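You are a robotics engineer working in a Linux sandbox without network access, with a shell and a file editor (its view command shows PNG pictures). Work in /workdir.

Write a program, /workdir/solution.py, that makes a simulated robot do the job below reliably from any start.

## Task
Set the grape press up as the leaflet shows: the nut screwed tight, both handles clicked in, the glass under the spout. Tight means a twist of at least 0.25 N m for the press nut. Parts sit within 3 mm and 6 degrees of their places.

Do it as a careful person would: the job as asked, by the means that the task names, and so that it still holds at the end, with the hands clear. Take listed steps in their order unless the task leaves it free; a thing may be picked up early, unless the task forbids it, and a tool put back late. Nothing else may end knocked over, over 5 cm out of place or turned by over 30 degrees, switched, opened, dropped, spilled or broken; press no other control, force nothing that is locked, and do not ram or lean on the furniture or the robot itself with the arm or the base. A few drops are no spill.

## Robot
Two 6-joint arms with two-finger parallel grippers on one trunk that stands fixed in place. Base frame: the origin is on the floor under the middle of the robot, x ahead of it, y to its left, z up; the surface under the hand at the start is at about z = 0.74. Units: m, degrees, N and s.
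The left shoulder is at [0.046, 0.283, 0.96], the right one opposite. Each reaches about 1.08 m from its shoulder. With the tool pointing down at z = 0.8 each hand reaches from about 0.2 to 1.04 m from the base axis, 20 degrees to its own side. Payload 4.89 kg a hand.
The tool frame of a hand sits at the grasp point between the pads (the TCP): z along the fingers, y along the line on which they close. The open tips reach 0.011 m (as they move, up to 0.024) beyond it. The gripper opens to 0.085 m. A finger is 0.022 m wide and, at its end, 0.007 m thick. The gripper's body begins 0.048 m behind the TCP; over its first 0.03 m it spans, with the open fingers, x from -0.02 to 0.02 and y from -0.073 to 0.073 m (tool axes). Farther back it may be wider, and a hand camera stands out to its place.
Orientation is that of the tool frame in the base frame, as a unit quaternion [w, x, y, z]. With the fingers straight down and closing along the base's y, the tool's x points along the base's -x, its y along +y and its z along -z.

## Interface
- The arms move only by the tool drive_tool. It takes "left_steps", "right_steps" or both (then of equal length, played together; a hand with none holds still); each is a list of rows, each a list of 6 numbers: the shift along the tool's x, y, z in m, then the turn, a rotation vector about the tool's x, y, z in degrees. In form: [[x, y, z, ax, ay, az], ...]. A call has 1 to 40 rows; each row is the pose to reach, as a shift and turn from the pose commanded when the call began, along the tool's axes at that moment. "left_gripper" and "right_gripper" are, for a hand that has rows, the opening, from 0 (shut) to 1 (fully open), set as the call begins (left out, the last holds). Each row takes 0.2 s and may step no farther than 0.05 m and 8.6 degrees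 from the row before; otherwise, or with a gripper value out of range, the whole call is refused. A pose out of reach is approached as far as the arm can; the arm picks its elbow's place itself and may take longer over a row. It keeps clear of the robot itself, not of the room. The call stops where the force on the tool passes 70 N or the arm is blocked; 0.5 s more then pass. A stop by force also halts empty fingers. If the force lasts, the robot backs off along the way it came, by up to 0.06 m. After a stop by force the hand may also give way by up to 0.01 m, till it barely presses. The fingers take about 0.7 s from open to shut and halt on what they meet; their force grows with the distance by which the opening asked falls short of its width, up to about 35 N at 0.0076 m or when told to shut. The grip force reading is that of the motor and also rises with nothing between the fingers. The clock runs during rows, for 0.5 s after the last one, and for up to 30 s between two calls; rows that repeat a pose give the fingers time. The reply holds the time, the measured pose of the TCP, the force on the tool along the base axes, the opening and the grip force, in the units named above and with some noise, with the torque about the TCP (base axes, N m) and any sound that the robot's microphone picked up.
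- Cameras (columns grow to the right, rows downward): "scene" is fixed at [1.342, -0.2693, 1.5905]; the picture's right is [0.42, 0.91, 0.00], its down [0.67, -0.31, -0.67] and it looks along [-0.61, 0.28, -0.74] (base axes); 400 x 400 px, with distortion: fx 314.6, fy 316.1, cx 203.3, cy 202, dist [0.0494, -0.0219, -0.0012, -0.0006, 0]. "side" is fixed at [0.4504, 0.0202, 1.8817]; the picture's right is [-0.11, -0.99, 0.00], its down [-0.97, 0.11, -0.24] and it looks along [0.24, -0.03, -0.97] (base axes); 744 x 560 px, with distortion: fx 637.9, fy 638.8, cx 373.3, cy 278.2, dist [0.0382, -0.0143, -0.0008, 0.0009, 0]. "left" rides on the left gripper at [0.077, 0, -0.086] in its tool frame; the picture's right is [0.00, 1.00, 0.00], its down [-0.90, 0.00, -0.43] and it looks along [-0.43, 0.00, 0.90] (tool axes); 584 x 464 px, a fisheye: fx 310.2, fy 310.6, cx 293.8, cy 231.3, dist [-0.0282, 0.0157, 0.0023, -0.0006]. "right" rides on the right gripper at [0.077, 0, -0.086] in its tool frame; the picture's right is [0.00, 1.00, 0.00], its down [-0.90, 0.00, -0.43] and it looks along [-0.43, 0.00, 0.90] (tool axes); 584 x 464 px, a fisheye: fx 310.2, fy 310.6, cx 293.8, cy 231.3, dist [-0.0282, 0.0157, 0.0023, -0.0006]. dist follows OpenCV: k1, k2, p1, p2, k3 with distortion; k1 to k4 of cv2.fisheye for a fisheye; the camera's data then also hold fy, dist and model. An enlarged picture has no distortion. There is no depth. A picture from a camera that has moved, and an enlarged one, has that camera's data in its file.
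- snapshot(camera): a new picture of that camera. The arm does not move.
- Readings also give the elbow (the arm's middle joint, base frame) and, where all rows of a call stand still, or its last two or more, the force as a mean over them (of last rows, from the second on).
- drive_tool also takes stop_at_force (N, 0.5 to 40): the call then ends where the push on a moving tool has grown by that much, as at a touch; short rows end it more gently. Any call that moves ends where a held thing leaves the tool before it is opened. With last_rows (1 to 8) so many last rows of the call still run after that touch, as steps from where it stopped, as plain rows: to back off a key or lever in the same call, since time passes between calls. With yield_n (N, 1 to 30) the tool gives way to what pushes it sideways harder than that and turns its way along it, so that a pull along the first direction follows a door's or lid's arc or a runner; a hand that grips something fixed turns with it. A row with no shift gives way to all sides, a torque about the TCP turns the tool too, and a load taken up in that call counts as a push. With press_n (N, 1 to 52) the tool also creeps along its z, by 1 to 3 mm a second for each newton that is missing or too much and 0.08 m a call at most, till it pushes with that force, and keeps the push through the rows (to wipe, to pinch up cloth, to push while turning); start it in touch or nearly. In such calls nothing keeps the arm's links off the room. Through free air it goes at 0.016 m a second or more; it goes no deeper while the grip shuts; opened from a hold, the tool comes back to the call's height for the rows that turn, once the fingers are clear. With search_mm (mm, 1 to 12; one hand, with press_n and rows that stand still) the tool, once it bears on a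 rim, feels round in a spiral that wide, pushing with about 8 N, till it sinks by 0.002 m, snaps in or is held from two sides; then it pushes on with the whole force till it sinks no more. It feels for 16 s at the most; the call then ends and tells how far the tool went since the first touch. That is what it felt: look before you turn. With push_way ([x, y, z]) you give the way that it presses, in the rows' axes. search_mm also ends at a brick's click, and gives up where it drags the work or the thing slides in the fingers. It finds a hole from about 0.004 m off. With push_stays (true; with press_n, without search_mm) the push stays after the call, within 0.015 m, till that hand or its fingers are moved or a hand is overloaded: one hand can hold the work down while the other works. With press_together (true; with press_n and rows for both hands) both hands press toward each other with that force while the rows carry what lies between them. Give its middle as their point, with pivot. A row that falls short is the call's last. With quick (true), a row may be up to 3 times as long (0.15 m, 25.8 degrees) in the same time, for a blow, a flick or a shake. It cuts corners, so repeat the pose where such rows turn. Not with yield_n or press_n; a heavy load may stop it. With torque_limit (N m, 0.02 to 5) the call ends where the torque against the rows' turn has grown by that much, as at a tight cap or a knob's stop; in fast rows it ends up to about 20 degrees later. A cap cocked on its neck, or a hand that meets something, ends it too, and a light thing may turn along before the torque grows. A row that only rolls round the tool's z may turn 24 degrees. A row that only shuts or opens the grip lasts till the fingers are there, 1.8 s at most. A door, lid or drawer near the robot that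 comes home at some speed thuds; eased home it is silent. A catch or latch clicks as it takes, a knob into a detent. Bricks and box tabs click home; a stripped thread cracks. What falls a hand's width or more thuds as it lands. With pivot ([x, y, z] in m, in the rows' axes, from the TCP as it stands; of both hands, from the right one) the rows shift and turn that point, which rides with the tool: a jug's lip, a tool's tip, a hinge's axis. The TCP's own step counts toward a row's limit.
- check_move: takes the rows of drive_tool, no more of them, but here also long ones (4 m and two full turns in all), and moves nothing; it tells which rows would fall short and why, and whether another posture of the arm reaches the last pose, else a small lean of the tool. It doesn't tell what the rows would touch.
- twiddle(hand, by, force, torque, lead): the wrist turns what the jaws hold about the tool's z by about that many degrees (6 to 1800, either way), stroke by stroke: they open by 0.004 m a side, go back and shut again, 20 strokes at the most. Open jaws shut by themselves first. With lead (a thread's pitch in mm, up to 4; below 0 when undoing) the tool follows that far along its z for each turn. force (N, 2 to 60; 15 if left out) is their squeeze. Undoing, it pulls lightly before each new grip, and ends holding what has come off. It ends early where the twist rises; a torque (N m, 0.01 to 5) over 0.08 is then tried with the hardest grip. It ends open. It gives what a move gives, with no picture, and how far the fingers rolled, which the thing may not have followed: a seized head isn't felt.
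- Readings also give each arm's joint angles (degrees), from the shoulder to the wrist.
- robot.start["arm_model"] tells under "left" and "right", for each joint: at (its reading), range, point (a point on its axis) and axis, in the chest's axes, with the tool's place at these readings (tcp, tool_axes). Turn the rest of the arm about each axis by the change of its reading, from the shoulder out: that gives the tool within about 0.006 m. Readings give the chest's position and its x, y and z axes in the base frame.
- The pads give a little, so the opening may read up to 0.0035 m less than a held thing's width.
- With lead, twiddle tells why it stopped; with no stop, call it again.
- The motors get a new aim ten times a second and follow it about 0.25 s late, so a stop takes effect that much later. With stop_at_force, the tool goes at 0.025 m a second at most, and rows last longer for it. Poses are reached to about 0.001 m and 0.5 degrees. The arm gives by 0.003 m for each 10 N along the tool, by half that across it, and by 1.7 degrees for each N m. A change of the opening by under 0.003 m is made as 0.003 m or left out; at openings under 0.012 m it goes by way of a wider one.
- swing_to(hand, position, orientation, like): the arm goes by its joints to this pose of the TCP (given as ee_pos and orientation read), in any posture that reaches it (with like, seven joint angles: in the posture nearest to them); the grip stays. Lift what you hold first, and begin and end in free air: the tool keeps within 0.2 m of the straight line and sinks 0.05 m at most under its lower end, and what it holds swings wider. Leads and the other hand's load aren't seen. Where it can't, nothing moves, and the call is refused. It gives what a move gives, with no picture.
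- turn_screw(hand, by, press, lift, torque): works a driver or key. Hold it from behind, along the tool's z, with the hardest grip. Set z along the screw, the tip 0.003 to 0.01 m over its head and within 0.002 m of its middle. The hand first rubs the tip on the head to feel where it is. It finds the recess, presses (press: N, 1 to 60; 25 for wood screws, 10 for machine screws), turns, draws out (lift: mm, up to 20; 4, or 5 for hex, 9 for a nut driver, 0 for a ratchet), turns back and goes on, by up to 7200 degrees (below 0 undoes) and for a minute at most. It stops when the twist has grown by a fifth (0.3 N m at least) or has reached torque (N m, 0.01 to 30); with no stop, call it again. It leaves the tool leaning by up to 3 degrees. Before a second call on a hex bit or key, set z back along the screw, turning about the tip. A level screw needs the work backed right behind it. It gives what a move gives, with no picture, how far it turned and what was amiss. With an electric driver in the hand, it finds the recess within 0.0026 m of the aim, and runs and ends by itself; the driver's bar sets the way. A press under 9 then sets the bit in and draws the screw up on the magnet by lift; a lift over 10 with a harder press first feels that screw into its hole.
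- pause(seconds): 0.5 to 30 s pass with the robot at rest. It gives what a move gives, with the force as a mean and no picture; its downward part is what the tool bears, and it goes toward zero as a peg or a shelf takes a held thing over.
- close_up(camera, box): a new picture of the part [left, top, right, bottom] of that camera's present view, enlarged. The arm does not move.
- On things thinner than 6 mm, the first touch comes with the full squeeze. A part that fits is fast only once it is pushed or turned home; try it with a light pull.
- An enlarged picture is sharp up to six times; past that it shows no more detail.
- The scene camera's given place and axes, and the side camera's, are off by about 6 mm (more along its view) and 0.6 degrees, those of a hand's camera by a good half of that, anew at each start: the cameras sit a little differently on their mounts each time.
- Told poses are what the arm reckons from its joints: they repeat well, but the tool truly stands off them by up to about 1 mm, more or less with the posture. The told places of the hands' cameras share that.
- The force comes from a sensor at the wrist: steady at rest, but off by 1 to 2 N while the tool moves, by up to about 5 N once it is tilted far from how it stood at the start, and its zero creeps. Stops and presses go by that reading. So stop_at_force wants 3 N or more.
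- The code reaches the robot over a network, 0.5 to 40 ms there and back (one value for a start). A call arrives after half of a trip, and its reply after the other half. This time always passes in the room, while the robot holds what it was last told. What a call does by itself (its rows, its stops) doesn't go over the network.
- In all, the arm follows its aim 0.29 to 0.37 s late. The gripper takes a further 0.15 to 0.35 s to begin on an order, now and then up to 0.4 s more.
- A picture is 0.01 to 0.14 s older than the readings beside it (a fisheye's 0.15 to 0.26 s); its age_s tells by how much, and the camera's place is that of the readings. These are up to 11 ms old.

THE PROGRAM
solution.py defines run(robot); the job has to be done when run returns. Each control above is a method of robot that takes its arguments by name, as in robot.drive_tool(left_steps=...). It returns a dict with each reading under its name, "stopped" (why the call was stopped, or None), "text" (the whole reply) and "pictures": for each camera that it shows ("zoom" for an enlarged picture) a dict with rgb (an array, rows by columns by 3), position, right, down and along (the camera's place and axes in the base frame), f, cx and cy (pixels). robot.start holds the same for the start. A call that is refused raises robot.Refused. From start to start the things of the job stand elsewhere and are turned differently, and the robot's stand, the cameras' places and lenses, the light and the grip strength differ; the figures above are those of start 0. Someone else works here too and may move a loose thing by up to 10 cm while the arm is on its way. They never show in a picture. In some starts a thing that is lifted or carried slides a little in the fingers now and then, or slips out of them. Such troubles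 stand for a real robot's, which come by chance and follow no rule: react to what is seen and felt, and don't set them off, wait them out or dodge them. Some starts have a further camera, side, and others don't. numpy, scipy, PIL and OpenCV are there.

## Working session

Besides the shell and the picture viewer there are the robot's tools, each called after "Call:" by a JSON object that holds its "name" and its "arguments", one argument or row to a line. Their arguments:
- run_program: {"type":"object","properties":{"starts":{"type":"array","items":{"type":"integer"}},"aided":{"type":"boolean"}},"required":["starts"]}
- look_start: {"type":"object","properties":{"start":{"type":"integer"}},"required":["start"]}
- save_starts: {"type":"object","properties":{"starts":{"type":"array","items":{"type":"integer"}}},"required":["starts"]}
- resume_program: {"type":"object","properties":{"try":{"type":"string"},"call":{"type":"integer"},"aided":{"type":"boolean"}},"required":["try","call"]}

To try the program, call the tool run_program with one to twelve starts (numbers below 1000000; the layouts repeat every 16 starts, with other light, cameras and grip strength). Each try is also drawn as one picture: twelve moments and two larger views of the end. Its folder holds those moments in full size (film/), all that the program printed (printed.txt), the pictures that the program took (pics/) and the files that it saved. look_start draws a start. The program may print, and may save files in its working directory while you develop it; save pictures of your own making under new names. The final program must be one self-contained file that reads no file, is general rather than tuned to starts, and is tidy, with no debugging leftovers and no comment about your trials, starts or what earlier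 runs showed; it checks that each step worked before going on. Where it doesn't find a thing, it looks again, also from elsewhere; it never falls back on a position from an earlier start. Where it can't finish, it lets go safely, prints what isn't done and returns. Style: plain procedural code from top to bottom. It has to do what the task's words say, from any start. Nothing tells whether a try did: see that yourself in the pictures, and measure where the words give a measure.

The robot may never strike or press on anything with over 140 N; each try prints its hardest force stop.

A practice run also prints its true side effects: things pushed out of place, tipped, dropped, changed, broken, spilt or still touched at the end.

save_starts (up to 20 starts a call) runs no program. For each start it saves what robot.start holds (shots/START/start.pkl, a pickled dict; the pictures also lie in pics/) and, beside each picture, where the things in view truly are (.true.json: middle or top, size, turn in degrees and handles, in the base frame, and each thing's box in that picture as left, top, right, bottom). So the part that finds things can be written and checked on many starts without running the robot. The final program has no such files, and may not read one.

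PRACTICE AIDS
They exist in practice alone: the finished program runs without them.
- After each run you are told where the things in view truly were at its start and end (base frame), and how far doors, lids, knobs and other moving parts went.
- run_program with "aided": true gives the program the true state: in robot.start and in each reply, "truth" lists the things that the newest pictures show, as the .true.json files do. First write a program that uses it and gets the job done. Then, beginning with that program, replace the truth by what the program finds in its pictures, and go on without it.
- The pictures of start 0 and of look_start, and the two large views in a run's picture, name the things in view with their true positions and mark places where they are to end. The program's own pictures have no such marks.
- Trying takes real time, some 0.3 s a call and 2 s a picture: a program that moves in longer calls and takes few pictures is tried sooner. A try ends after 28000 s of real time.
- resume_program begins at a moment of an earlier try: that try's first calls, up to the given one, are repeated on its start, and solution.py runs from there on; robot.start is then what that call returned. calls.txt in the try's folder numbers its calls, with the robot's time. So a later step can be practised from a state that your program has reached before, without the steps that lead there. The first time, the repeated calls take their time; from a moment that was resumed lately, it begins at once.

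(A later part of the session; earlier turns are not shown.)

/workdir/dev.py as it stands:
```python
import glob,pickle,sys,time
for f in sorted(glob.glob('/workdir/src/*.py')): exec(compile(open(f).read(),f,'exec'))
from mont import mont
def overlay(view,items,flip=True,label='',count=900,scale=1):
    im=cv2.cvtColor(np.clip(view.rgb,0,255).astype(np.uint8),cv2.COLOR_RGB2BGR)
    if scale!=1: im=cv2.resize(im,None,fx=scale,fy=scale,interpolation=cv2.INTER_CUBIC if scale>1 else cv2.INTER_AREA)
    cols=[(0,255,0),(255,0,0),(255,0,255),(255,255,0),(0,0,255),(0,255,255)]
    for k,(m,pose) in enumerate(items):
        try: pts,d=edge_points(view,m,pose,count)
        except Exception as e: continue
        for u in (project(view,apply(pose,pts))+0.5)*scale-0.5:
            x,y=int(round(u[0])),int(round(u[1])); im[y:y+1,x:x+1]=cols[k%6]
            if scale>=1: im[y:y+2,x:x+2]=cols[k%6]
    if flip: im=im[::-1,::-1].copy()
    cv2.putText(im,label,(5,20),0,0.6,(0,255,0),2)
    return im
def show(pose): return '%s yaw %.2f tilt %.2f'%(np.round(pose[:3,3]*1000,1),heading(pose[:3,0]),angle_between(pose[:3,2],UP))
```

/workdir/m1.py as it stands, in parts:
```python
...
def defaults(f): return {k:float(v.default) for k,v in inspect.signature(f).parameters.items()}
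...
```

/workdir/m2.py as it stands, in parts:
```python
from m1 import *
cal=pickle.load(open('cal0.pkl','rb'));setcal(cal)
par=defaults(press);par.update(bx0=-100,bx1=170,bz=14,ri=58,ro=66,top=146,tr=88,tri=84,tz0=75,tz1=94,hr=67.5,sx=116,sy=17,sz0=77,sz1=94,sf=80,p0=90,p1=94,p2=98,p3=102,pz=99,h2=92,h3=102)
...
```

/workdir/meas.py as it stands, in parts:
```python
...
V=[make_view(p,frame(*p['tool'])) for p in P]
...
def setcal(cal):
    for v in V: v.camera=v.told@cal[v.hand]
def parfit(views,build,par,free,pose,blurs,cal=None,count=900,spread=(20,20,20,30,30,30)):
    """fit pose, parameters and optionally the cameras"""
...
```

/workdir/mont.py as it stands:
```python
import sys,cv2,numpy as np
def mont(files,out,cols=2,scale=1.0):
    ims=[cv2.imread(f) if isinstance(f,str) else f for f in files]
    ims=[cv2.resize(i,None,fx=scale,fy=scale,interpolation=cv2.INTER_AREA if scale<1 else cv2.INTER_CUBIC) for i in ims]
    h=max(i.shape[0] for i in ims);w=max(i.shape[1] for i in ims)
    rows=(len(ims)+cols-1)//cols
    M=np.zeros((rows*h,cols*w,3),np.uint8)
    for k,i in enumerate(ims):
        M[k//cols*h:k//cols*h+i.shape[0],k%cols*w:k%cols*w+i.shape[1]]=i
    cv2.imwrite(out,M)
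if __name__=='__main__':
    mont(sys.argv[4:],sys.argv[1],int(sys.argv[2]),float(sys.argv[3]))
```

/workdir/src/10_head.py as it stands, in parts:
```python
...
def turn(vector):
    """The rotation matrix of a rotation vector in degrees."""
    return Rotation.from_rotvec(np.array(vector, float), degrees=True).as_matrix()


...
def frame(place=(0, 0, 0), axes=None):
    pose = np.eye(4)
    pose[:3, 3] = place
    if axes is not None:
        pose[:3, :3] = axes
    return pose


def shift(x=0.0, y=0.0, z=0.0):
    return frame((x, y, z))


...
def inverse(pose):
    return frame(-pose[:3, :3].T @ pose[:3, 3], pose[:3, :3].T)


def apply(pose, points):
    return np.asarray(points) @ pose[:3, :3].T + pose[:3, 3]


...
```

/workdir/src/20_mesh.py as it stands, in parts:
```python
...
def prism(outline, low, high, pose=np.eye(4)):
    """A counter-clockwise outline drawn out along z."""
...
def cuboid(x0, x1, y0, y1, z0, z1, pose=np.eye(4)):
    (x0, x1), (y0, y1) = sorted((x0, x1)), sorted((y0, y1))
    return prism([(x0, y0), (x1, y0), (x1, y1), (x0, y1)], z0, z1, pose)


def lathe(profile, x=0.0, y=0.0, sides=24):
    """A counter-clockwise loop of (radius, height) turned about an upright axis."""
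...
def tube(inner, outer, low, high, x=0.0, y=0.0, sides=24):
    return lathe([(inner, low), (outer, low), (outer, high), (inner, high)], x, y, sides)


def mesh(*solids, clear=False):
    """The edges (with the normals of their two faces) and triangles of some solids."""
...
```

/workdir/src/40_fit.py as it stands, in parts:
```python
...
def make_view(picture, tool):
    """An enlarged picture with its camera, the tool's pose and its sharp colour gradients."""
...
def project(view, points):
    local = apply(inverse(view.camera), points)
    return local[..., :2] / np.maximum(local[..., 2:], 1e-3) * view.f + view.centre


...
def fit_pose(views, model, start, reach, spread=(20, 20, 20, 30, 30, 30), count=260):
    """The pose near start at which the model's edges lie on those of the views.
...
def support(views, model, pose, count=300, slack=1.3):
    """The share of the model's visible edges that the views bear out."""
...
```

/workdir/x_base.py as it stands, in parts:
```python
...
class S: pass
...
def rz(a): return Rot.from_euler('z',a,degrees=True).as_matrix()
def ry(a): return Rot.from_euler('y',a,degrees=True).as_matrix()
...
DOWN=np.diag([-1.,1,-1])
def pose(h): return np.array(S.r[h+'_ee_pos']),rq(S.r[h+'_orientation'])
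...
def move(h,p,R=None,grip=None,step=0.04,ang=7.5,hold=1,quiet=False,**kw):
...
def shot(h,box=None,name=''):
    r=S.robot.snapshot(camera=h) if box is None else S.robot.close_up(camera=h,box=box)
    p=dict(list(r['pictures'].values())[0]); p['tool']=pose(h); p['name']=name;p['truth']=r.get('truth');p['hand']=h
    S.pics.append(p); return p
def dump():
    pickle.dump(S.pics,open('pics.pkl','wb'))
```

View /workdir/v/a.png

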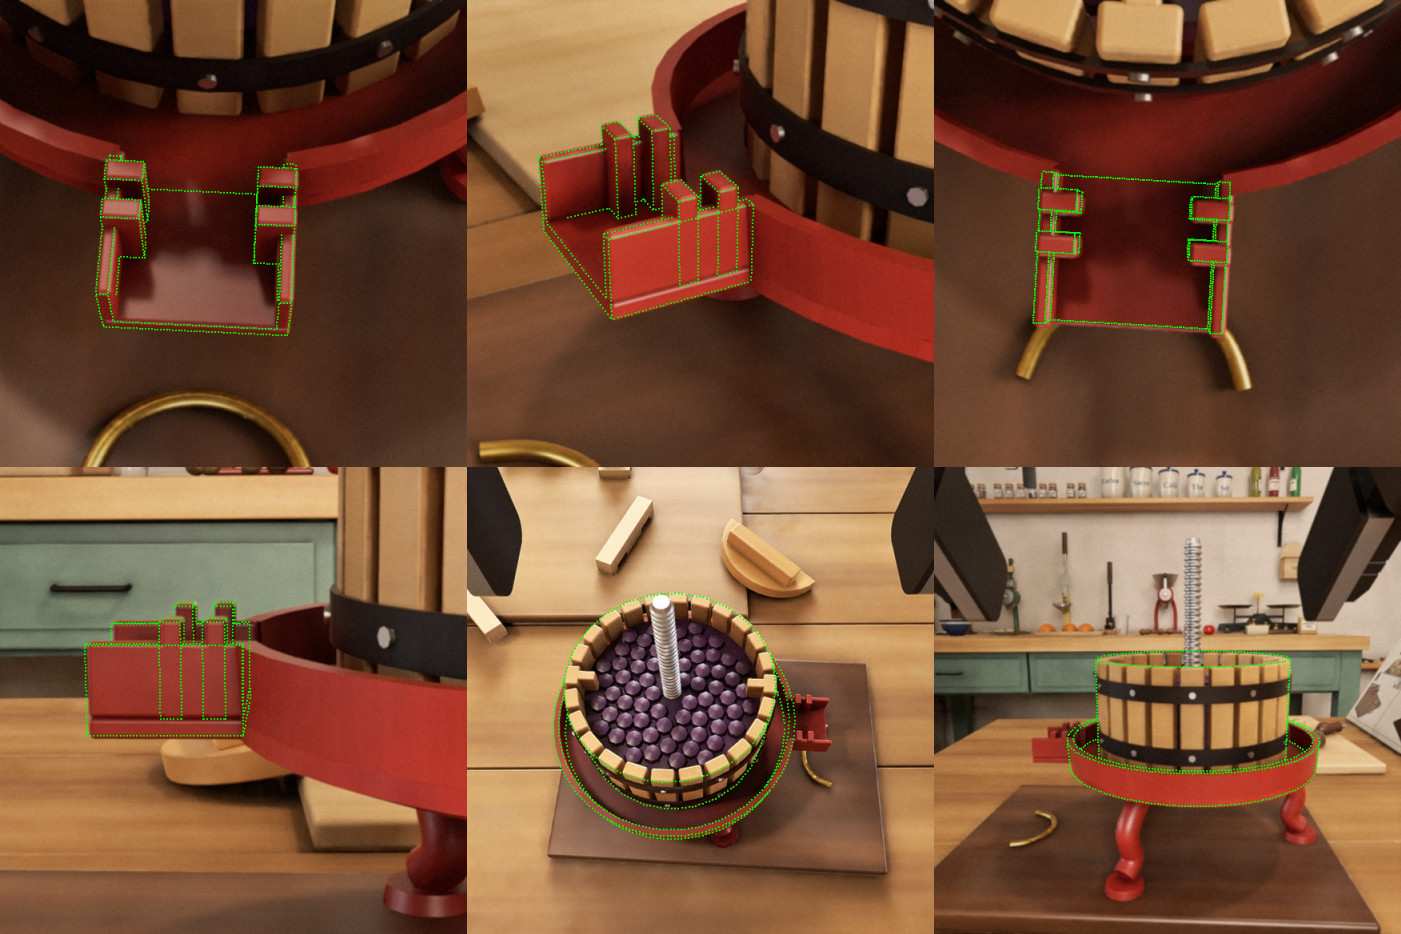

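```bash
cd /workdir; cat > m4.py <<'EOF'
from m1 import *
par,ppose,cal=pickle.load(open('m1.pkl','rb'));setcal(cal)
XZ=frame(axes=[[1,0,0],[0,0,-1],[0,1,0]])
def block(L=48,w=9,h=9,a=16.5,b=38,d=5):
    return mesh(prism([(-L,-h),(-b,-h),(-b,-h+d),(-a,-h+d),(-a,-h),(a,-h),(a,-h+d),(b,-h+d),(b,-h),(L,-h),(L,h),(-L,h)],-w,w,XZ))
def half(R=56.5,g=4,t=12,n0=8,n1=4,nd=8,cl=42,c0=18,c1=36,top=28):
    a0=np.arcsin(g/R);arc=[(R*np.cos(a),R*np.sin(a)) for a in np.linspace(a0,np.pi-a0,17)]
    return mesh(prism(arc+[(-n0,g),(-n1,nd),(n1,nd),(n0,g)],0,t),cuboid(-cl,cl,c0,c1,t,top))
def plate(R=40,t=6,r=16,h=20,ri=6.5): return mesh(lathe([(ri,0),(R,0),(R,t),(r,t),(r,h),(ri,h)]))
def nut(R=15,ri=6,h=24,x=48,r=9,rs=4.2,rc=5.8,s0=4,s1=22,aw=4.5,a0=7,a1=19):
    return mesh(tube(ri,R,0,h),cuboid(-x+r-1,-R+1,-aw,aw,a0,a1),cuboid(x-r+1,R-1,-aw,aw,a0,a1),*[lathe([(rs,s0),(r,s0),(r,s1),(rc,s1),(rs,s1-2)],k*x) for k in(1,-1)])
def grate(w=14,t=1.4,h=20,tw=9,tt=2,top=38): return mesh(cuboid(-t,t,-w,w,0,h),cuboid(-tt,tt,-tw,tw,h,top))
def holder(a=2.2,b=10.5,w=17.5,h=12): return mesh(cuboid(a,b,-w,w,0,h),cuboid(-a,-b,-w,w,0,h))
def gh(w=14,t=1.4,h=20,tw=9,tt=2,top=38,a=2.2,b=10.5,hw=17.5,hh=12): return mesh(cuboid(-t,t,-w,w,0,h),cuboid(-tt,tt,-tw,tw,h,top),cuboid(a,b,-hw,hw,0,hh),cuboid(-a,-b,-hw,hw,0,hh))
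def glass(R=27,Ri=25,r=23,h=52,rb=21,b=5): return mesh(lathe([(0,0),(r,0),(R,h),(Ri,h),(rb,b),(0,b)],sides=32),clear=True)
def handle(rp=4,rt=2.8,z0=-27,z1=-24.5,z2=-14,r2=7.6,z3=-11,r3=7.8,z4=-7,r4=6.2,z5=4,r5=9,z6=19,r6=9.4,z7=27,r7=4.5):
    return mesh(lathe([(0,z0),(rt,z0),(rp,z1),(rp,z2),(r2,z2),(r3,z3),(r4,z4),(r5,z5),(r6,z6),(r7,z7),(0,z7)]))
def stand(R=13,ri=4.4,h=16): return mesh(tube(ri,R,0,h))
def best(vs,m,starts,reach=0.006):
    c=[]
    for s in starts:
        q=fit_pose(vs,m,s,reach);c.append((support(vs,m,q),q))
    c.sort(key=lambda a:-a[0]);return c[0][1]
def tilts(c,yaw,t,n=6): return [frame(c,turn((t*np.cos(a),t*np.sin(a),0))@turn((0,0,yaw))) for a in np.arange(n)*2*np.pi/n]
ims=[];res={}
def do(name,f,idx,starts,free=None,showi=(0,1),spread=(20,20,20,30,30,30)):
    print(name);vs=[V[i] for i in idx];d=defaults(f)
    q=best(vs,f(**d),starts) if len(starts)>1 else starts[0]
    d,q=parfit(vs,f,d,free or list(d),q,[8,5,4,3,2,1.5,1.2],None,600,spread=spread)
    for i in showi: ims.append(overlay(vs[i],[(f(**d),q)],count=400))
    res[name]=(d,q)
if __name__=='__main__':
    do('block',block,range(23,27),[frame([0.761,-0.249,0.761],turn((0,0,66)))],showi=(1,))
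    do('half',half,range(27,31),[s@shift(0,-0.03,-0.014) for y in(-40,140) for s in tilts([0.622,-0.211,0.764],y,10)],showi=(1,2))
    do('half2',half,range(47,51),[s@shift(0,-0.03,-0.014) for y in(96,-84) for s in tilts([0.611,0.258,0.759],y,13)],showi=(2,))
    do('plate',plate,range(43,47),[s@shift(0,0,-0.01) for s in tilts([0.635,0.381,0.761],0,17)],showi=(1,))
    do('nut',nut,range(19,23),[frame([0.857,-0.39,0.752],turn((0,0,7)))],showi=(0,1),spread=(5,5,.01,.01,.01,3))
    do('grate',gh,range(14,19),[frame([0.78,-0.352,0.752],turn((0,0,90)))],showi=(1,4),spread=(5,5,.3,.01,.01,3))
    do('glass',glass,range(31,35),[s@shift(0,0,-0.026) for s in tilts([0.618,-0.375,0.773],0,25)],showi=(1,))
    do('handle',handle,(51,53,55,57),[frame([0.88,0.233,0.7615],turn((0,0,y))@turn((0,90,0))) for y in range(0,360,30)],showi=(0,))
    do('stand',stand,(52,54,56,58),[frame([0.785+x,0.278+y,0.752]) for x in (0.08,0.09,0.1) for y in (0.025,0.035,0.045)],showi=(2,))
    mont(ims,'v/a.png',4,0.8);pickle.dump(res,open('m4.pkl','wb'))
EOF
time python3 m4.py
```

```text
block
{'L': 47.8, 'w': 9.09, 'h': 8.99, 'a': 16.31, 'b': 37.01, 'd': 5.6}
[ 762.2 -248.7  759.2] yaw 66.09 tilt 0.82 support 0.64
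half
{'R': 56.15, 'g': 4.26, 't': 11.1, 'n0': 9.26, 'n1': 4.71, 'nd': 8.18, 'cl': 39.49, 'c0': 18.48, 'c1': 34.9, 'top': 27.24}
[ 607.1 -233.6  745.1] yaw -40.49 tilt 10.25 support 0.67
half2
{'R': 56.04, 'g': 4.27, 't': 11.12, 'n0': 8.87, 'n1': 5.1, 'nd': 8.12, 'cl': 39.29, 'c0': 18.14, 'c1': 35.43, 'top': 26.53}
[643.5 260.4 751.9] yaw 95.83 tilt 13.23 support 0.75
plate
{'R': 39.93, 't': 5.89, 'r': 15.97, 'h': 19.91, 'ri': 6.95}
[638.2 380.  750.8] yaw 4.03 tilt 16.87 support 0.59
nut
{'R': 16.03, 'ri': 6.42, 'h': 21.99, 'x': 47.88, 'r': 9.44, 'rs': 4.54, 'rc': 6.0, 's0': 1.96, 's1': 20.04, 'aw': 4.68, 'a0': 4.96, 'a1': 17.21}
[ 858.2 -389.7  752. ] yaw 6.96 tilt 0.00 support 0.69
grate
{'w': 13.93, 't': 1.28, 'h': 19.34, 'tw': 8.43, 'tt': 1.71, 'top': 36.74, 'a': 1.98, 'b': 9.99, 'hw': 18.04, 'hh': 10.57}
[ 781.2 -351.8  750.7] yaw 89.98 tilt 0.00 support 0.62
glass
{'R': 26.0, 'Ri': 25.96, 'r': 23.13, 'h': 51.64, 'rb': 20.95, 'b': 5.34}
[ 630.6 -374.9  748. ] yaw 2.91 tilt 26.35 support 0.51
handle
{'rp': 4.05, 'rt': 2.81, 'z0': -28.05, 'z1': -25.35, 'z2': -14.07, 'r2': 8.11, 'z3': -10.04, 'r3': 7.93, 'z4': -5.66, 'r4': 6.64, 'z5': 4.0, 'r5': 9.52, 'z6': 19.86, 'r6': 9.54, 'z7': 25.88, 'r7': 5.03}
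[880.2 231.3 759.9] yaw 164.28 tilt 89.81 support 0.61
stand
{'R': 13.02, 'ri': 4.71, 'h': 16.27}
[875.2 308.6 750.6] yaw -0.14 tilt 0.58 support 0.63
real	0m13.042s
user	0m14.721s
sys	0m0.835s
```

View /workdir/v/a.png

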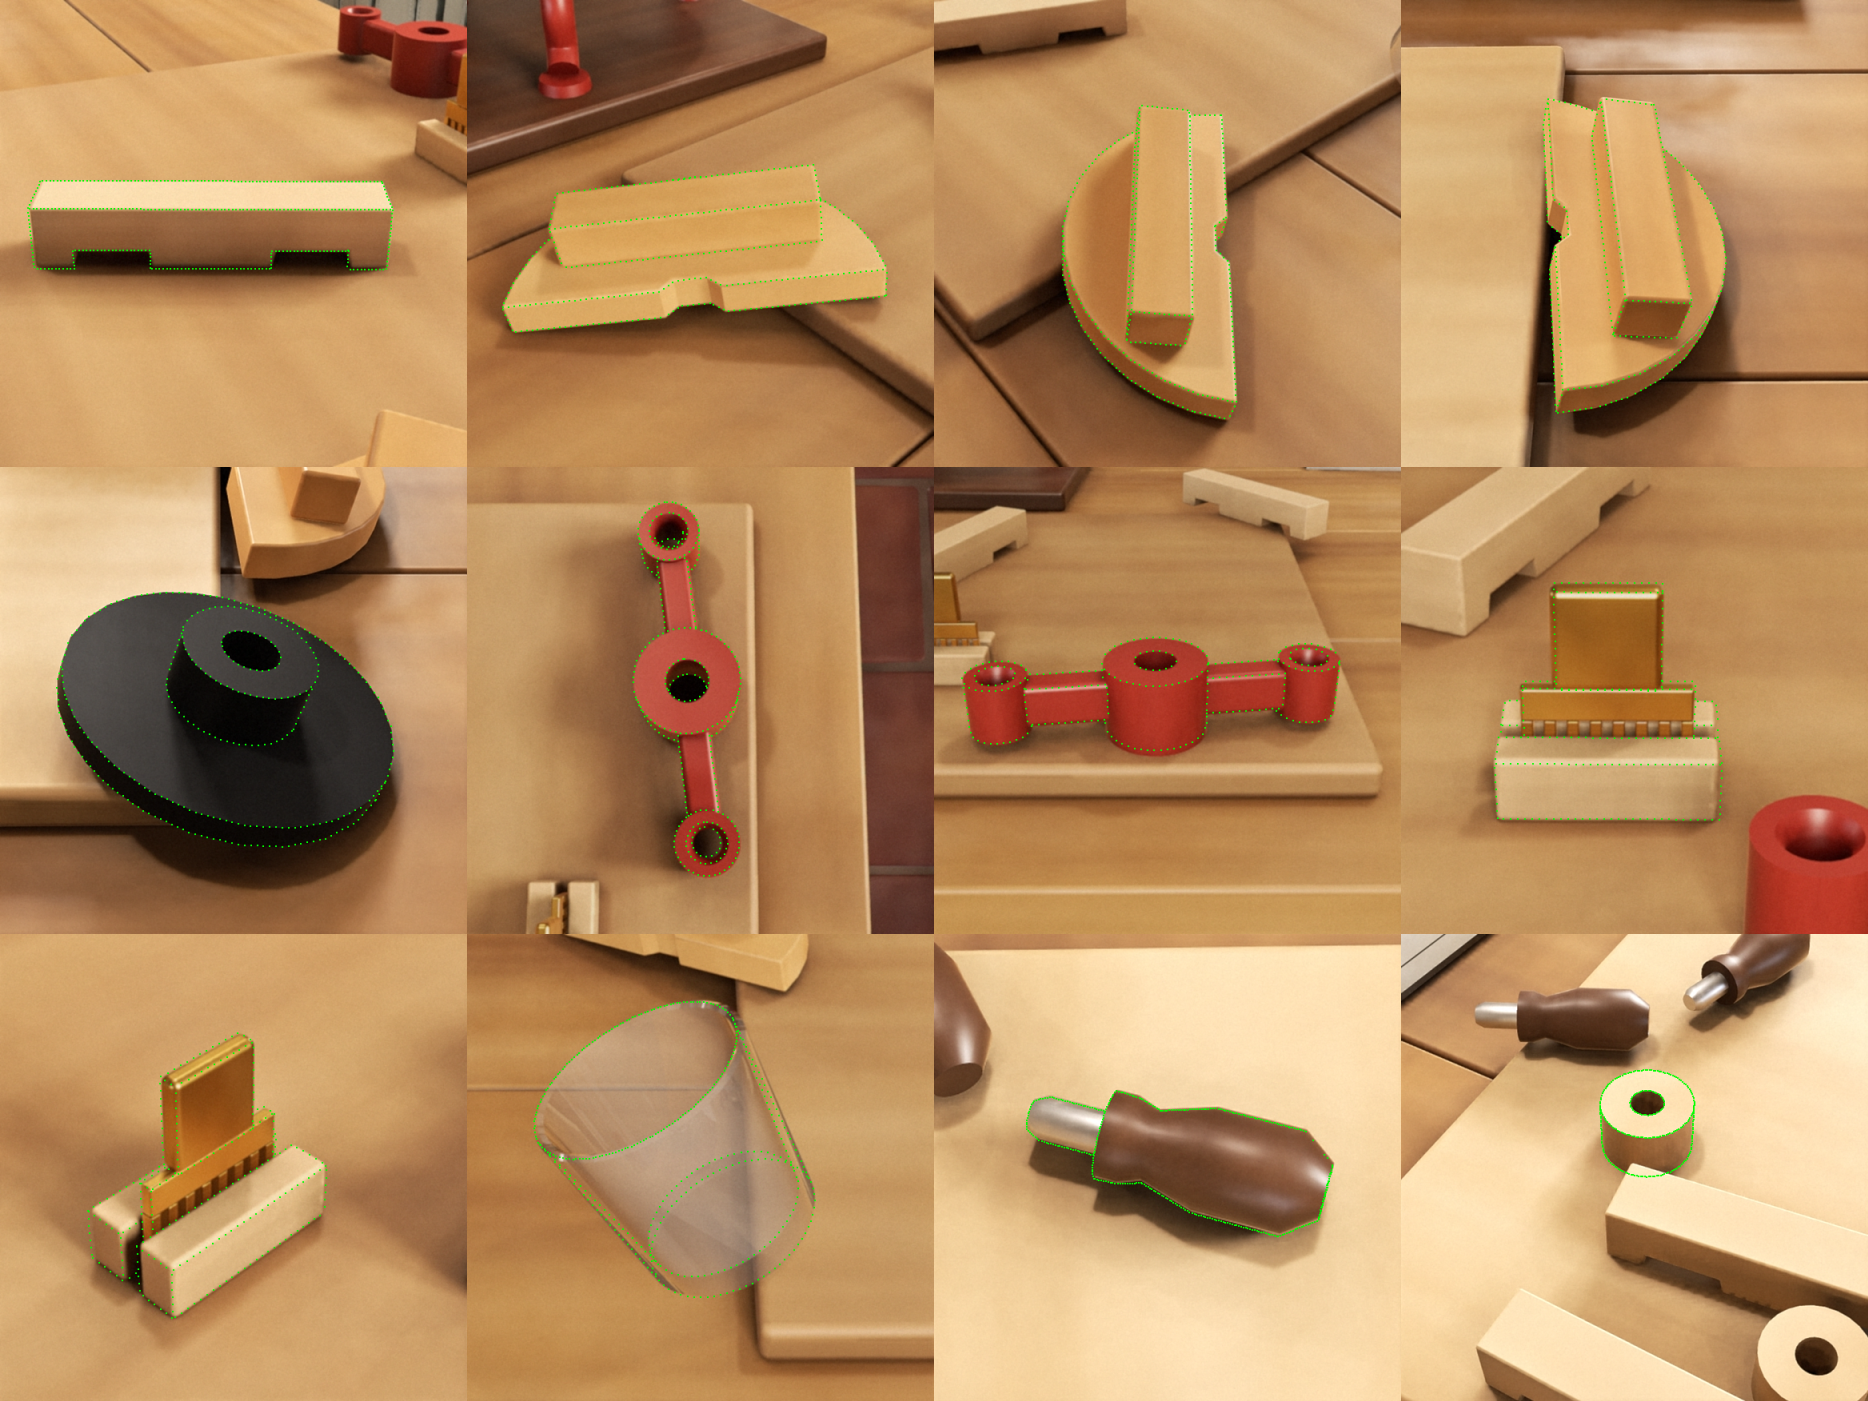

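```bash
cd /workdir
cat x_base.py > solution.py; cat >> solution.py <<'EOF'
def run(robot):
    S.robot=robot;S.r=robot.start
    np.set_printoptions(suppress=True,linewidth=200)
    h='right'
    move('left',[0.55,0.17,1.1],rz(-90)@ry(-60)@DOWN)
    tgt=np.array([0.55,-0.2,1.0])
    move(h,tgt,DOWN,hold=0)
    for k in range(5):
        S.r=robot.pause(seconds=0.5);print('pause',S.r['time'],np.round((pose(h)[0]-tgt)*1000,2),S.r[h+'_orientation'],S.r[h+'_wrist_force'],S.r[h+'_torque'])
    for k in range(3):
        r=robot.close_up(camera=h,box=[200,140,400,340]);print(r['time'],r.get(h+'_ee_pos'),r['pictures']['zoom']['position'],r['pictures']['zoom']['along'],r['pictures']['zoom']['age_s'])
    print(r['text'])
    for d in ([0,0,0],[0,0,0],[0.0005,0,0],[0,0.0005,0],[0,0,0.0005],[0.002,0,0],[0,-0.002,0],[0,0,-0.01],[0,0,-0.05],[0.1,0,0.06]):
        tgt=tgt+d
        move(h,tgt,DOWN,hold=0);S.r=robot.pause(seconds=0.5);print('   then',S.r['time'],np.round((pose(h)[0]-tgt)*1000,2));S.r=robot.pause(seconds=0.5);print('   then',np.round((pose(h)[0]-tgt)*1000,2))
    for g in (1,0.45,0.21,0):
        for yaw in (90,0):
            if yaw==0 and g in(0.45,0): continue
            move(h,[0.55,-0.2,1.02],rz(yaw)@DOWN,grip=g,hold=6)
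            q=shot('left',[150,110,440,400],name='grip%.2f'%g);q['other']=pose(h);q['w']=S.r[h+'_grip_width']
            q=shot(h,[120,110,470,460],name='own%.2f'%g);q['w']=S.r[h+'_grip_width']
    print(robot.check_move(right_steps=[[0.3,0,0,0,0,0],[0.3,0,0,0,0,170]])['text'])
    dump()
EOF
```

```text
(no output)
```

Call:
{"name": "run_program", "arguments": {
  "starts": [0],
  "aided": true
}}

```text
start 0: the program crashed; ended at 10 s after 8 calls; force stops 0; side effects: none; picture: runs/005_start0/film.png
truly, at the start (base frame, m): grape press middle [0.666, -0.011, 0.853], turned 177.0 degrees; half round board middle [0.611, 0.258, 0.759], turned 96.0 degrees; half round board middle [0.622, -0.211, 0.764], turned -40.0 degrees; notched block middle [0.823, 0.386, 0.761], turned 0.0 degrees; notched block middle [0.761, -0.249, 0.761], turned 66.0 degrees; notched block middle [0.819, 0.333, 0.761], turned -172.0 degrees; notched block middle [0.908, -0.163, 0.761], turned 131.0 degrees; thrust plate middle [0.635, 0.381, 0.761], turned -88.0 degrees; brass grate middle [0.78, -0.352, 0.771], turned -90.0 degrees; tasting glass middle [0.618, -0.375, 0.773], turned -168.0 degrees; press nut middle [0.857, -0.39, 0.764], turned -173.0 degrees; press handle middle [0.919, 0.285, 0.761], turned 116.0 degrees; press handle middle [0.88, 0.233, 0.761], turned 163.0 degrees; pale press parts board middle [0.785, 0.278, 0.754], turned -89.0 degrees; dark press parts board middle [0.78, -0.282, 0.752], turned -90.0 degrees
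truly, at the end (base frame, m): grape press middle [0.666, -0.011, 0.853], turned 177.0 degrees; half round board middle [0.611, 0.258, 0.759], turned 96.0 degrees; half round board middle [0.622, -0.211, 0.764], turned -40.0 degrees; notched block middle [0.823, 0.386, 0.761], turned 0.0 degrees; notched block middle [0.761, -0.249, 0.761], turned 66.0 degrees; notched block middle [0.819, 0.333, 0.761], turned -172.0 degrees; notched block middle [0.908, -0.163, 0.761], turned 131.0 degrees; thrust plate middle [0.635, 0.381, 0.761], turned -88.0 degrees; brass grate middle [0.78, -0.352, 0.771], turned -90.0 degrees; tasting glass middle [0.618, -0.375, 0.773], turned -168.0 degrees; press nut middle [0.857, -0.39, 0.764], turned -173.0 degrees; press handle middle [0.919, 0.285, 0.761], turned 116.0 degrees; press handle middle [0.88, 0.233, 0.761], turned 163.0 degrees; dark press parts board middle [0.78, -0.282, 0.752], turned -90.0 degrees; pale press parts board middle [0.785, 0.278, 0.754], turned -89.0 degrees
move left [0.55 0.17 1.1 ] err mm [0.2 0.3 0. ] [ 0.09 -0.02  0.29] None [-0.9, 3.7, 0.6] 0.085
move right [ 0.55 -0.2   1.  ] err mm [-0.3 -0.4  0.1] [0. 0. 0.] None [0.6, 0.3, 0.1] 0.085
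pause 6.1 [-0.2 -0.1 -0.5] [0.0, 0.0, 1.0, 0.0] [0.7, -0.3, 0.3] [0.05, 0.09, 0.01]
pause 7.1 [-0.2 -0.1 -0.5] [0.0, 0.0, 1.0, 0.0] [0.6, -0.2, 0.1] [0.04, 0.08, 0.01]
pause 8.1 [-0.2 -0.1 -0.5] [0.0, 0.0, 1.0, 0.0] [0.4, -0.3, 0.1] [0.07, 0.05, 0.01]
pause 9.1 [-0.2 -0.1 -0.5] [0.0, 0.0, 1.0, 0.0] [0.6, -0.1, 0.0] [0.02, 0.07, 0.02]
pause 10.1 [-0.2 -0.1 -0.5] [0.0, 0.0, 1.0, 0.0] [0.5, -0.3, 0.0] [0.06, 0.06, 0.01]
Traceback (most recent call last):
  File "solution.py", line 58, in run
    r=robot.close_up(camera=h,box=[200,140,400,340]);print(r['time'],r.get(h+'_ee_pos'),r['pictures']['zoom']['position'],r['pictures']['zoom']['along'],r['pictures']['zoom']['age_s'])
                                                           ~^^^^^^^^
KeyError: 'time'
```

```bash
cd /workdir; sed -i "s/print(r\['time'\],r.get(h+'_ee_pos'),/print(list(r),/; s/grip=g,hold=6)/grip=g,hold=6);S.r=robot.pause(seconds=0.5)/" solution.py; sed -i "s/for k in range(5):/for k in range(1):/" solution.py
```

```text
(no output)
```

Call:
{"name": "run_program", "arguments": {
  "starts": [0],
  "aided": true
}}

```text
start 0: the program ran to its end; ended at 65 s after 61 calls; force stops 0; side effects: none; picture: runs/006_start0/film.png
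truly, at the start (base frame, m): grape press middle [0.666, -0.011, 0.853], turned 177.0 degrees; half round board middle [0.611, 0.258, 0.759], turned 96.0 degrees; half round board middle [0.622, -0.211, 0.764], turned -40.0 degrees; notched block middle [0.823, 0.386, 0.761], turned 0.0 degrees; notched block middle [0.761, -0.249, 0.761], turned 66.0 degrees; notched block middle [0.819, 0.333, 0.761], turned -172.0 degrees; notched block middle [0.908, -0.163, 0.761], turned 131.0 degrees; thrust plate middle [0.635, 0.381, 0.761], turned -88.0 degrees; brass grate middle [0.78, -0.352, 0.771], turned -90.0 degrees; tasting glass middle [0.618, -0.375, 0.773], turned -168.0 degrees; press nut middle [0.857, -0.39, 0.764], turned -173.0 degrees; press handle middle [0.919, 0.285, 0.761], turned 116.0 degrees; press handle middle [0.88, 0.233, 0.761], turned 163.0 degrees; pale press parts board middle [0.785, 0.278, 0.754], turned -89.0 degrees; dark press parts board middle [0.78, -0.282, 0.752], turned -90.0 degrees
truly, at the end (base frame, m): grape press middle [0.666, -0.011, 0.853], turned 177.0 degrees; half round board middle [0.611, 0.258, 0.759], turned 96.0 degrees; half round board middle [0.622, -0.211, 0.764], turned -40.0 degrees; notched block middle [0.823, 0.386, 0.761], turned 0.0 degrees; notched block middle [0.761, -0.249, 0.761], turned 66.0 degrees; notched block middle [0.819, 0.333, 0.761], turned -172.0 degrees; notched block middle [0.908, -0.163, 0.761], turned 131.0 degrees; thrust plate middle [0.635, 0.381, 0.761], turned -88.0 degrees; brass grate middle [0.78, -0.352, 0.771], turned -90.0 degrees; tasting glass middle [0.618, -0.375, 0.773], turned -168.0 degrees; press nut middle [0.857, -0.39, 0.764], turned -173.0 degrees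; press handle middle [0.919, 0.285, 0.761], turned 116.0 degrees; press handle middle [0.88, 0.233, 0.761], turned 163.0 degrees; dark press parts board middle [0.78, -0.282, 0.752], turned -90.0 degrees; pale press parts board middle [0.785, 0.278, 0.754], turned -89.0 degrees
2.68 times; it has an f, cx and cy of its own', 'truth', 'pictures'] [ 0.4746 -0.1998  1.0849] [ 0.4307 -0.001  -0.9025] 0.166
['stopped', 'text', '2.68 times; it has an f, cx and cy of its own', 'truth', 'pictures'] [ 0.4746 -0.1998  1.0849] [ 0.4307 -0.001  -0.9025] 0.176
2.68 times; it has an f, cx and cy of its own
move right [ 0.55 -0.2   1.  ] err mm [ 0.  -0.1  0.5] [0. 0. 0.] None [0.7, -0.6, -0.2] 0.085
   then 8.0 [ 0.  -0.1  0.5]
   then [ 0.  -0.1  0.5]
move right [ 0.55 -0.2   1.  ] err mm [ 0.  -0.1  0.5] [0. 0. 0.] None [0.9, -0.6, -0.2] 0.085
   then 10.8 [ 0.  -0.1  0.5]
   then [ 0.  -0.1  0.5]
move right [ 0.5505 -0.2     1.    ] err mm [ 0.6  0.5 -0.1] [0. 0. 0.] None [-0.3, -0.2, 0.4] 0.085
   then 13.7 [ 0.6  0.6 -0.2]
   then [ 0.6  0.6 -0.2]
move right [ 0.5505 -0.1995  1.    ] err mm [-0.6 -0.4 -0.3] [0. 0. 0.] None [0.0, -0.2, 0.2] 0.085
   then 16.5 [-0.5 -0.4 -0.2]
   then [-0.5 -0.4 -0.2]
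move right [ 0.5505 -0.1995  1.0005] err mm [-0.3  0.2  0.4] [0. 0. 0.] None [0.1, -0.5, 0.1] 0.085
   then 19.4 [-0.3  0.2  0.4]
   then [-0.3  0.2  0.4]
move right [ 0.5525 -0.1995  1.0005] err mm [ 1.   0.  -0.6] [0. 0. 0.] None [-0.3, -0.4, 0.0] 0.085
   then 22.2 [ 0.8  0.1 -0.7]
   then [ 0.9  0.1 -0.7]
move right [ 0.5525 -0.2015  1.0005] err mm [-0.4 -0.3  0.3] [0. 0. 0.] None [-0.5, 0.3, -0.8] 0.085
   then 25.0 [-0.2 -0.3  0.3]
   then [-0.2 -0.3  0.4]
move right [ 0.5525 -0.2015  0.9905] err mm [-0.4 -0.3  0. ] [0. 0. 0.] None [0.1, 0.1, 0.1] 0.085
   then 27.9 [-0.5 -0.3 -0.1]
   then [-0.6 -0.3 -0.1]
move right [ 0.5525 -0.2015  0.9405] err mm [0.  0.2 0.1] [0. 0. 0.] None [0.4, 0.2, -0.1] 0.085
   then 30.9 [ 0.1  0.1 -0.1]
   then [ 0.1  0.1 -0.1]
move right [ 0.6525 -0.2015  1.0005] err mm [ 0.3  0.3 -0.5] [0.   0.11 0.  ] None [0.1, 0.4, 0.4] 0.085
   then 34.2 [ 0.4  0.2 -0.4]
   then [ 0.4  0.2 -0.4]
move right [ 0.55 -0.2   1.02] err mm [-0.5 -0.2  0.1] [-0.16  0.16  0.  ] None [0.1, 0.0, -0.4] 0.085
move right [ 0.55 -0.2   1.02] err mm [0.  0.3 0.2] [ 0.34 -0.46  0.11] None [0.2, -0.2, -0.3] 0.085
move right [ 0.55 -0.2   1.02] err mm [-0.1  0.1  0. ] [-0.08  0.08 -0.32] None [0.0, 0.3, -0.4] 0.0378
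move right [ 0.55 -0.2   1.02] err mm [ 0.9 -0.2  0. ] [-0.08  0.08  0.16] None [0.2, 0.3, -0.2] 0.0179
move right [ 0.55 -0.2   1.02] err mm [-0.1  0.1  0.1] [ 0.    0.11 -0.11] None [0.2, 0.4, -0.1] 0.0179
move right [ 0.55 -0.2   1.02] err mm [-0.1  0.   0.3] [0.   0.16 0.32] None [0.0, 0.1, -0.5] 0.0
every row is in reach
```

```bash
cd /workdir; python3 - <<'EOF'
from dev import *
P=pickle.load(open('runs/006_start0/pics.pkl','rb'));cal=pickle.load(open('cal0.pkl','rb'))
ims=[];own=[]
for p in P:
    v=make_view(p,frame(*p['tool']));v.camera=v.camera@cal[p['hand']]
    if p['name'].startswith('own'):
        own.append(cv2.cvtColor(p['rgb'],cv2.COLOR_RGB2BGR));continue
    T=frame(*p['other']);eye=apply(inverse(T),v.camera[:3,3]);side=abs(eye[0])<abs(eye[1])
    a,z=np.meshgrid(np.arange(-125,125,0.5),np.arange(-220,40,0.5))
    X=np.stack([a,0*a,z] if side else [0*a,a,z],-1)*MM
    u=project(v,apply(T,X)).astype(np.float32)
    im=cv2.cvtColor(cv2.remap((255*(p['rgb']/255)**0.6).astype(np.uint8),u,None,cv2.INTER_LINEAR),cv2.COLOR_RGB2BGR)
    for k in range(-120,121,20): im[:,(k+125)*2]=im[:,(k+125)*2]//2+np.array([0,127,0],np.uint8);cv2.putText(im,str(k),((k+125)*2-12,512),0,0.35,(0,0,255),1)
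    for k in range(-220,39,20): im[(k+220)*2]=im[(k+220)*2]//2+np.array([0,127,0],np.uint8);cv2.putText(im,str(k),(0,(k+220)*2),0,0.4,(0,0,255),1)
    print(p['w'],np.round(eye,3));ims.append(im)
mont(ims,'v/a.png',3,1.2);mont([own[i] for i in(0,2,3,5)],'v/b.png',4,0.6)
EOF
cat x_base.py > solution.py; cat >> solution.py <<'EOF'
def run(robot):
    S.robot=robot;S.r=robot.start
    np.set_printoptions(suppress=True,linewidth=200)
    h='right';rng=np.random.default_rng(0)
    move(h,[0.55,-0.2,1.0],DOWN,hold=2)
    cmd=np.array([0.55,-0.2,1.0])
    for s,n,hold in [(0,1,0)]*4+[(0.2,1,0)]*6+[(0.4,1,0)]*6+[(1,1,0)]*5+[(1,1,3)]*5+[(5,5,0)]*4+[(5,5,3)]*4:
        d=rng.normal(size=3);d*=s/1000/np.linalg.norm(d);cmd=cmd+d;p0=pose(h)[0]
        rows=[[float(v) for v in DOWN@d*k/n]+[0,0,0] for k in range(1,n+1)];rows+=[rows[-1]]*hold
        S.r=robot.drive_tool(right_steps=rows);p1=pose(h)[0]
        print(s,hold,'asked',np.round(d*1000,1),'went',np.round((p1-p0)*1000,1),'off',np.round((p1-cmd)*1000,1))
EOF
```

```text
0.085 [-0.472 -0.002 -0.053]
0.085 [-0.003  0.472 -0.049]
0.0378 [-0.472  0.001 -0.053]
0.0179 [-0.472 -0.002 -0.053]
0.0179 [-0.001  0.472 -0.052]
0.0 [-0.472 -0.005 -0.052]
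```

Call:
{"name": "run_program", "arguments": {
  "starts": [0],
  "aided": true
}}

```text
start 0: the program ran to its end; ended at 42 s after 35 calls; force stops 0; side effects: none; picture: runs/007_start0/film.png
truly, at the start (base frame, m): grape press middle [0.666, -0.011, 0.853], turned 177.0 degrees; half round board middle [0.611, 0.258, 0.759], turned 96.0 degrees; half round board middle [0.622, -0.211, 0.764], turned -40.0 degrees; notched block middle [0.823, 0.386, 0.761], turned 0.0 degrees; notched block middle [0.761, -0.249, 0.761], turned 66.0 degrees; notched block middle [0.819, 0.333, 0.761], turned -172.0 degrees; notched block middle [0.908, -0.163, 0.761], turned 131.0 degrees; thrust plate middle [0.635, 0.381, 0.761], turned -88.0 degrees; brass grate middle [0.78, -0.352, 0.771], turned -90.0 degrees; tasting glass middle [0.618, -0.375, 0.773], turned -168.0 degrees; press nut middle [0.857, -0.39, 0.764], turned -173.0 degrees; press handle middle [0.919, 0.285, 0.761], turned 116.0 degrees; press handle middle [0.88, 0.233, 0.761], turned 163.0 degrees; pale press parts board middle [0.785, 0.278, 0.754], turned -89.0 degrees; dark press parts board middle [0.78, -0.282, 0.752], turned -90.0 degrees
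truly, at the end (base frame, m): grape press middle [0.666, -0.011, 0.853], turned 177.0 degrees; half round board middle [0.611, 0.258, 0.759], turned 96.0 degrees; half round board middle [0.622, -0.211, 0.764], turned -40.0 degrees; notched block middle [0.823, 0.386, 0.761], turned 0.0 degrees; notched block middle [0.761, -0.249, 0.761], turned 66.0 degrees; notched block middle [0.819, 0.333, 0.761], turned -172.0 degrees; notched block middle [0.908, -0.163, 0.761], turned 131.0 degrees; thrust plate middle [0.635, 0.381, 0.761], turned -88.0 degrees; brass grate middle [0.78, -0.352, 0.771], turned -90.0 degrees; tasting glass middle [0.618, -0.375, 0.773], turned -168.0 degrees; press nut middle [0.857, -0.39, 0.764], turned -173.0 degrees; press handle middle [0.919, 0.285, 0.761], turned 116.0 degrees; press handle middle [0.88, 0.233, 0.761], turned 163.0 degrees; dark press parts board middle [0.78, -0.282, 0.752], turned -90.0 degrees; pale press parts board middle [0.785, 0.278, 0.754], turned -89.0 degrees
move right [ 0.55 -0.2   1.  ] err mm [ 0.  -0.3  0. ] [0. 0. 0.] None [0.1, 0.1, 0.2] 0.085
0 0 asked [ 0. -0.  0.] went [0.1 0.  0.1] off [ 0.1 -0.3  0.1]
0 0 asked [ 0. -0.  0.] went [-0.1  0.   0. ] off [ 0.  -0.3  0.1]
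0 0 asked [ 0.  0. -0.] went [0. 0. 0.] off [ 0.  -0.3  0.1]
0 0 asked [-0. -0.  0.] went [0. 0. 0.] off [ 0.  -0.3  0.1]
0.2 0 asked [-0.2 -0.  -0.1] went [0. 0. 0.] off [ 0.2 -0.3  0.2]
0.2 0 asked [-0.2 -0.1 -0.1] went [0.1 0.  0. ] off [ 0.4 -0.2  0.3]
0.2 0 asked [ 0.1  0.2 -0. ] went [0. 0. 0.] off [ 0.4 -0.4  0.3]
0.2 0 asked [ 0.2 -0.1  0. ] went [-0.1  0.   0. ] off [ 0.1 -0.3  0.2]
0.2 0 asked [ 0.2  0.  -0.1] went [0. 0. 0.] off [-0.1 -0.3  0.4]
0.2 0 asked [-0.2 -0.1  0. ] went [0. 0. 0.] off [ 0.1 -0.2  0.3]
0.4 0 asked [-0.4 -0.1 -0.1] went [-0.2  0.1 -0.8] off [ 0.3 -0.  -0.4]
0.4 0 asked [0.3 0.1 0.2] went [0. 0. 0.] off [-0.  -0.1 -0.6]
0.4 0 asked [-0.3 -0.1  0.3] went [0.1 0.  0.8] off [ 0.3 -0.1 -0.1]
0.4 0 asked [ 0.2 -0.2  0.2] went [0. 0. 0.] off [ 0.1  0.1 -0.4]
0.4 0 asked [0.3 0.2 0.1] went [0. 0. 0.] off [-0.3 -0.1 -0.4]
0.4 0 asked [-0.1  0.2  0.3] went [0. 0. 0.] off [-0.2 -0.3 -0.8]
1 0 asked [0.8 0.6 0.2] went [0.4 1.1 1. ] off [-0.6  0.2  0.1]
1 0 asked [-0.9 -0.   0.5] went [0. 0. 0.] off [ 0.3  0.2 -0.4]
1 0 asked [-0.9  0.3  0.3] went [-1.1  0.2 -0.1] off [ 0.1  0.1 -0.8]
1 0 asked [ 0.5 -0.8 -0.4] went [-0.3 -1.   0.2] off [-0.7 -0.1 -0.2]
1 0 asked [-0.2 -0.5  0.8] went [ 0.8 -0.3  0.9] off [ 0.3  0.1 -0.1]
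1 3 asked [-0.8  0.5 -0.4] went [-1.   0.5  0.2] off [0.1 0.1 0.5]
1 3 asked [0.7 0.6 0.3] went [0.1 0.  0. ] off [-0.5 -0.5  0.2]
1 3 asked [-1.   0.   0.3] went [-0.8  0.1 -0.3] off [-0.4 -0.4 -0.4]
1 3 asked [ 0.5 -0.3  0.8] went [ 1.1 -0.4  1.2] off [ 0.3 -0.5 -0. ]
1 3 asked [-0.8 -0.4  0.5] went [-1.6 -0.4  0.1] off [-0.6 -0.5 -0.4]
5 0 asked [0.1 5.  0.5] went [0.2 4.9 1. ] off [-0.5 -0.6  0.1]
5 0 asked [-2.4 -1.4 -4.1] went [-2.7 -1.2 -4.1] off [-0.8 -0.4  0.1]
5 0 asked [-4.2  2.   1.9] went [-3.8  2.   2.3] off [-0.5 -0.4  0.5]
5 0 asked [ 2.9 -1.7  3.7] went [ 2.6 -1.8  3.2] off [-0.7 -0.6  0. ]
5 3 asked [-0.9  4.7 -1.3] went [-0.9  4.9 -1.8] off [-0.8 -0.4 -0.5]
5 3 asked [-2.8  1.   4. ] went [-1.9  1.1  4.3] off [ 0.2 -0.3 -0.2]
5 3 asked [ 0.5 -2.  -4.6] went [ 0.  -2.3 -4.2] off [-0.4 -0.6  0.2]
5 3 asked [-3.9  1.4  2.8] went [-3.3  1.6  2.6] off [ 0.3 -0.4 -0. ]
```

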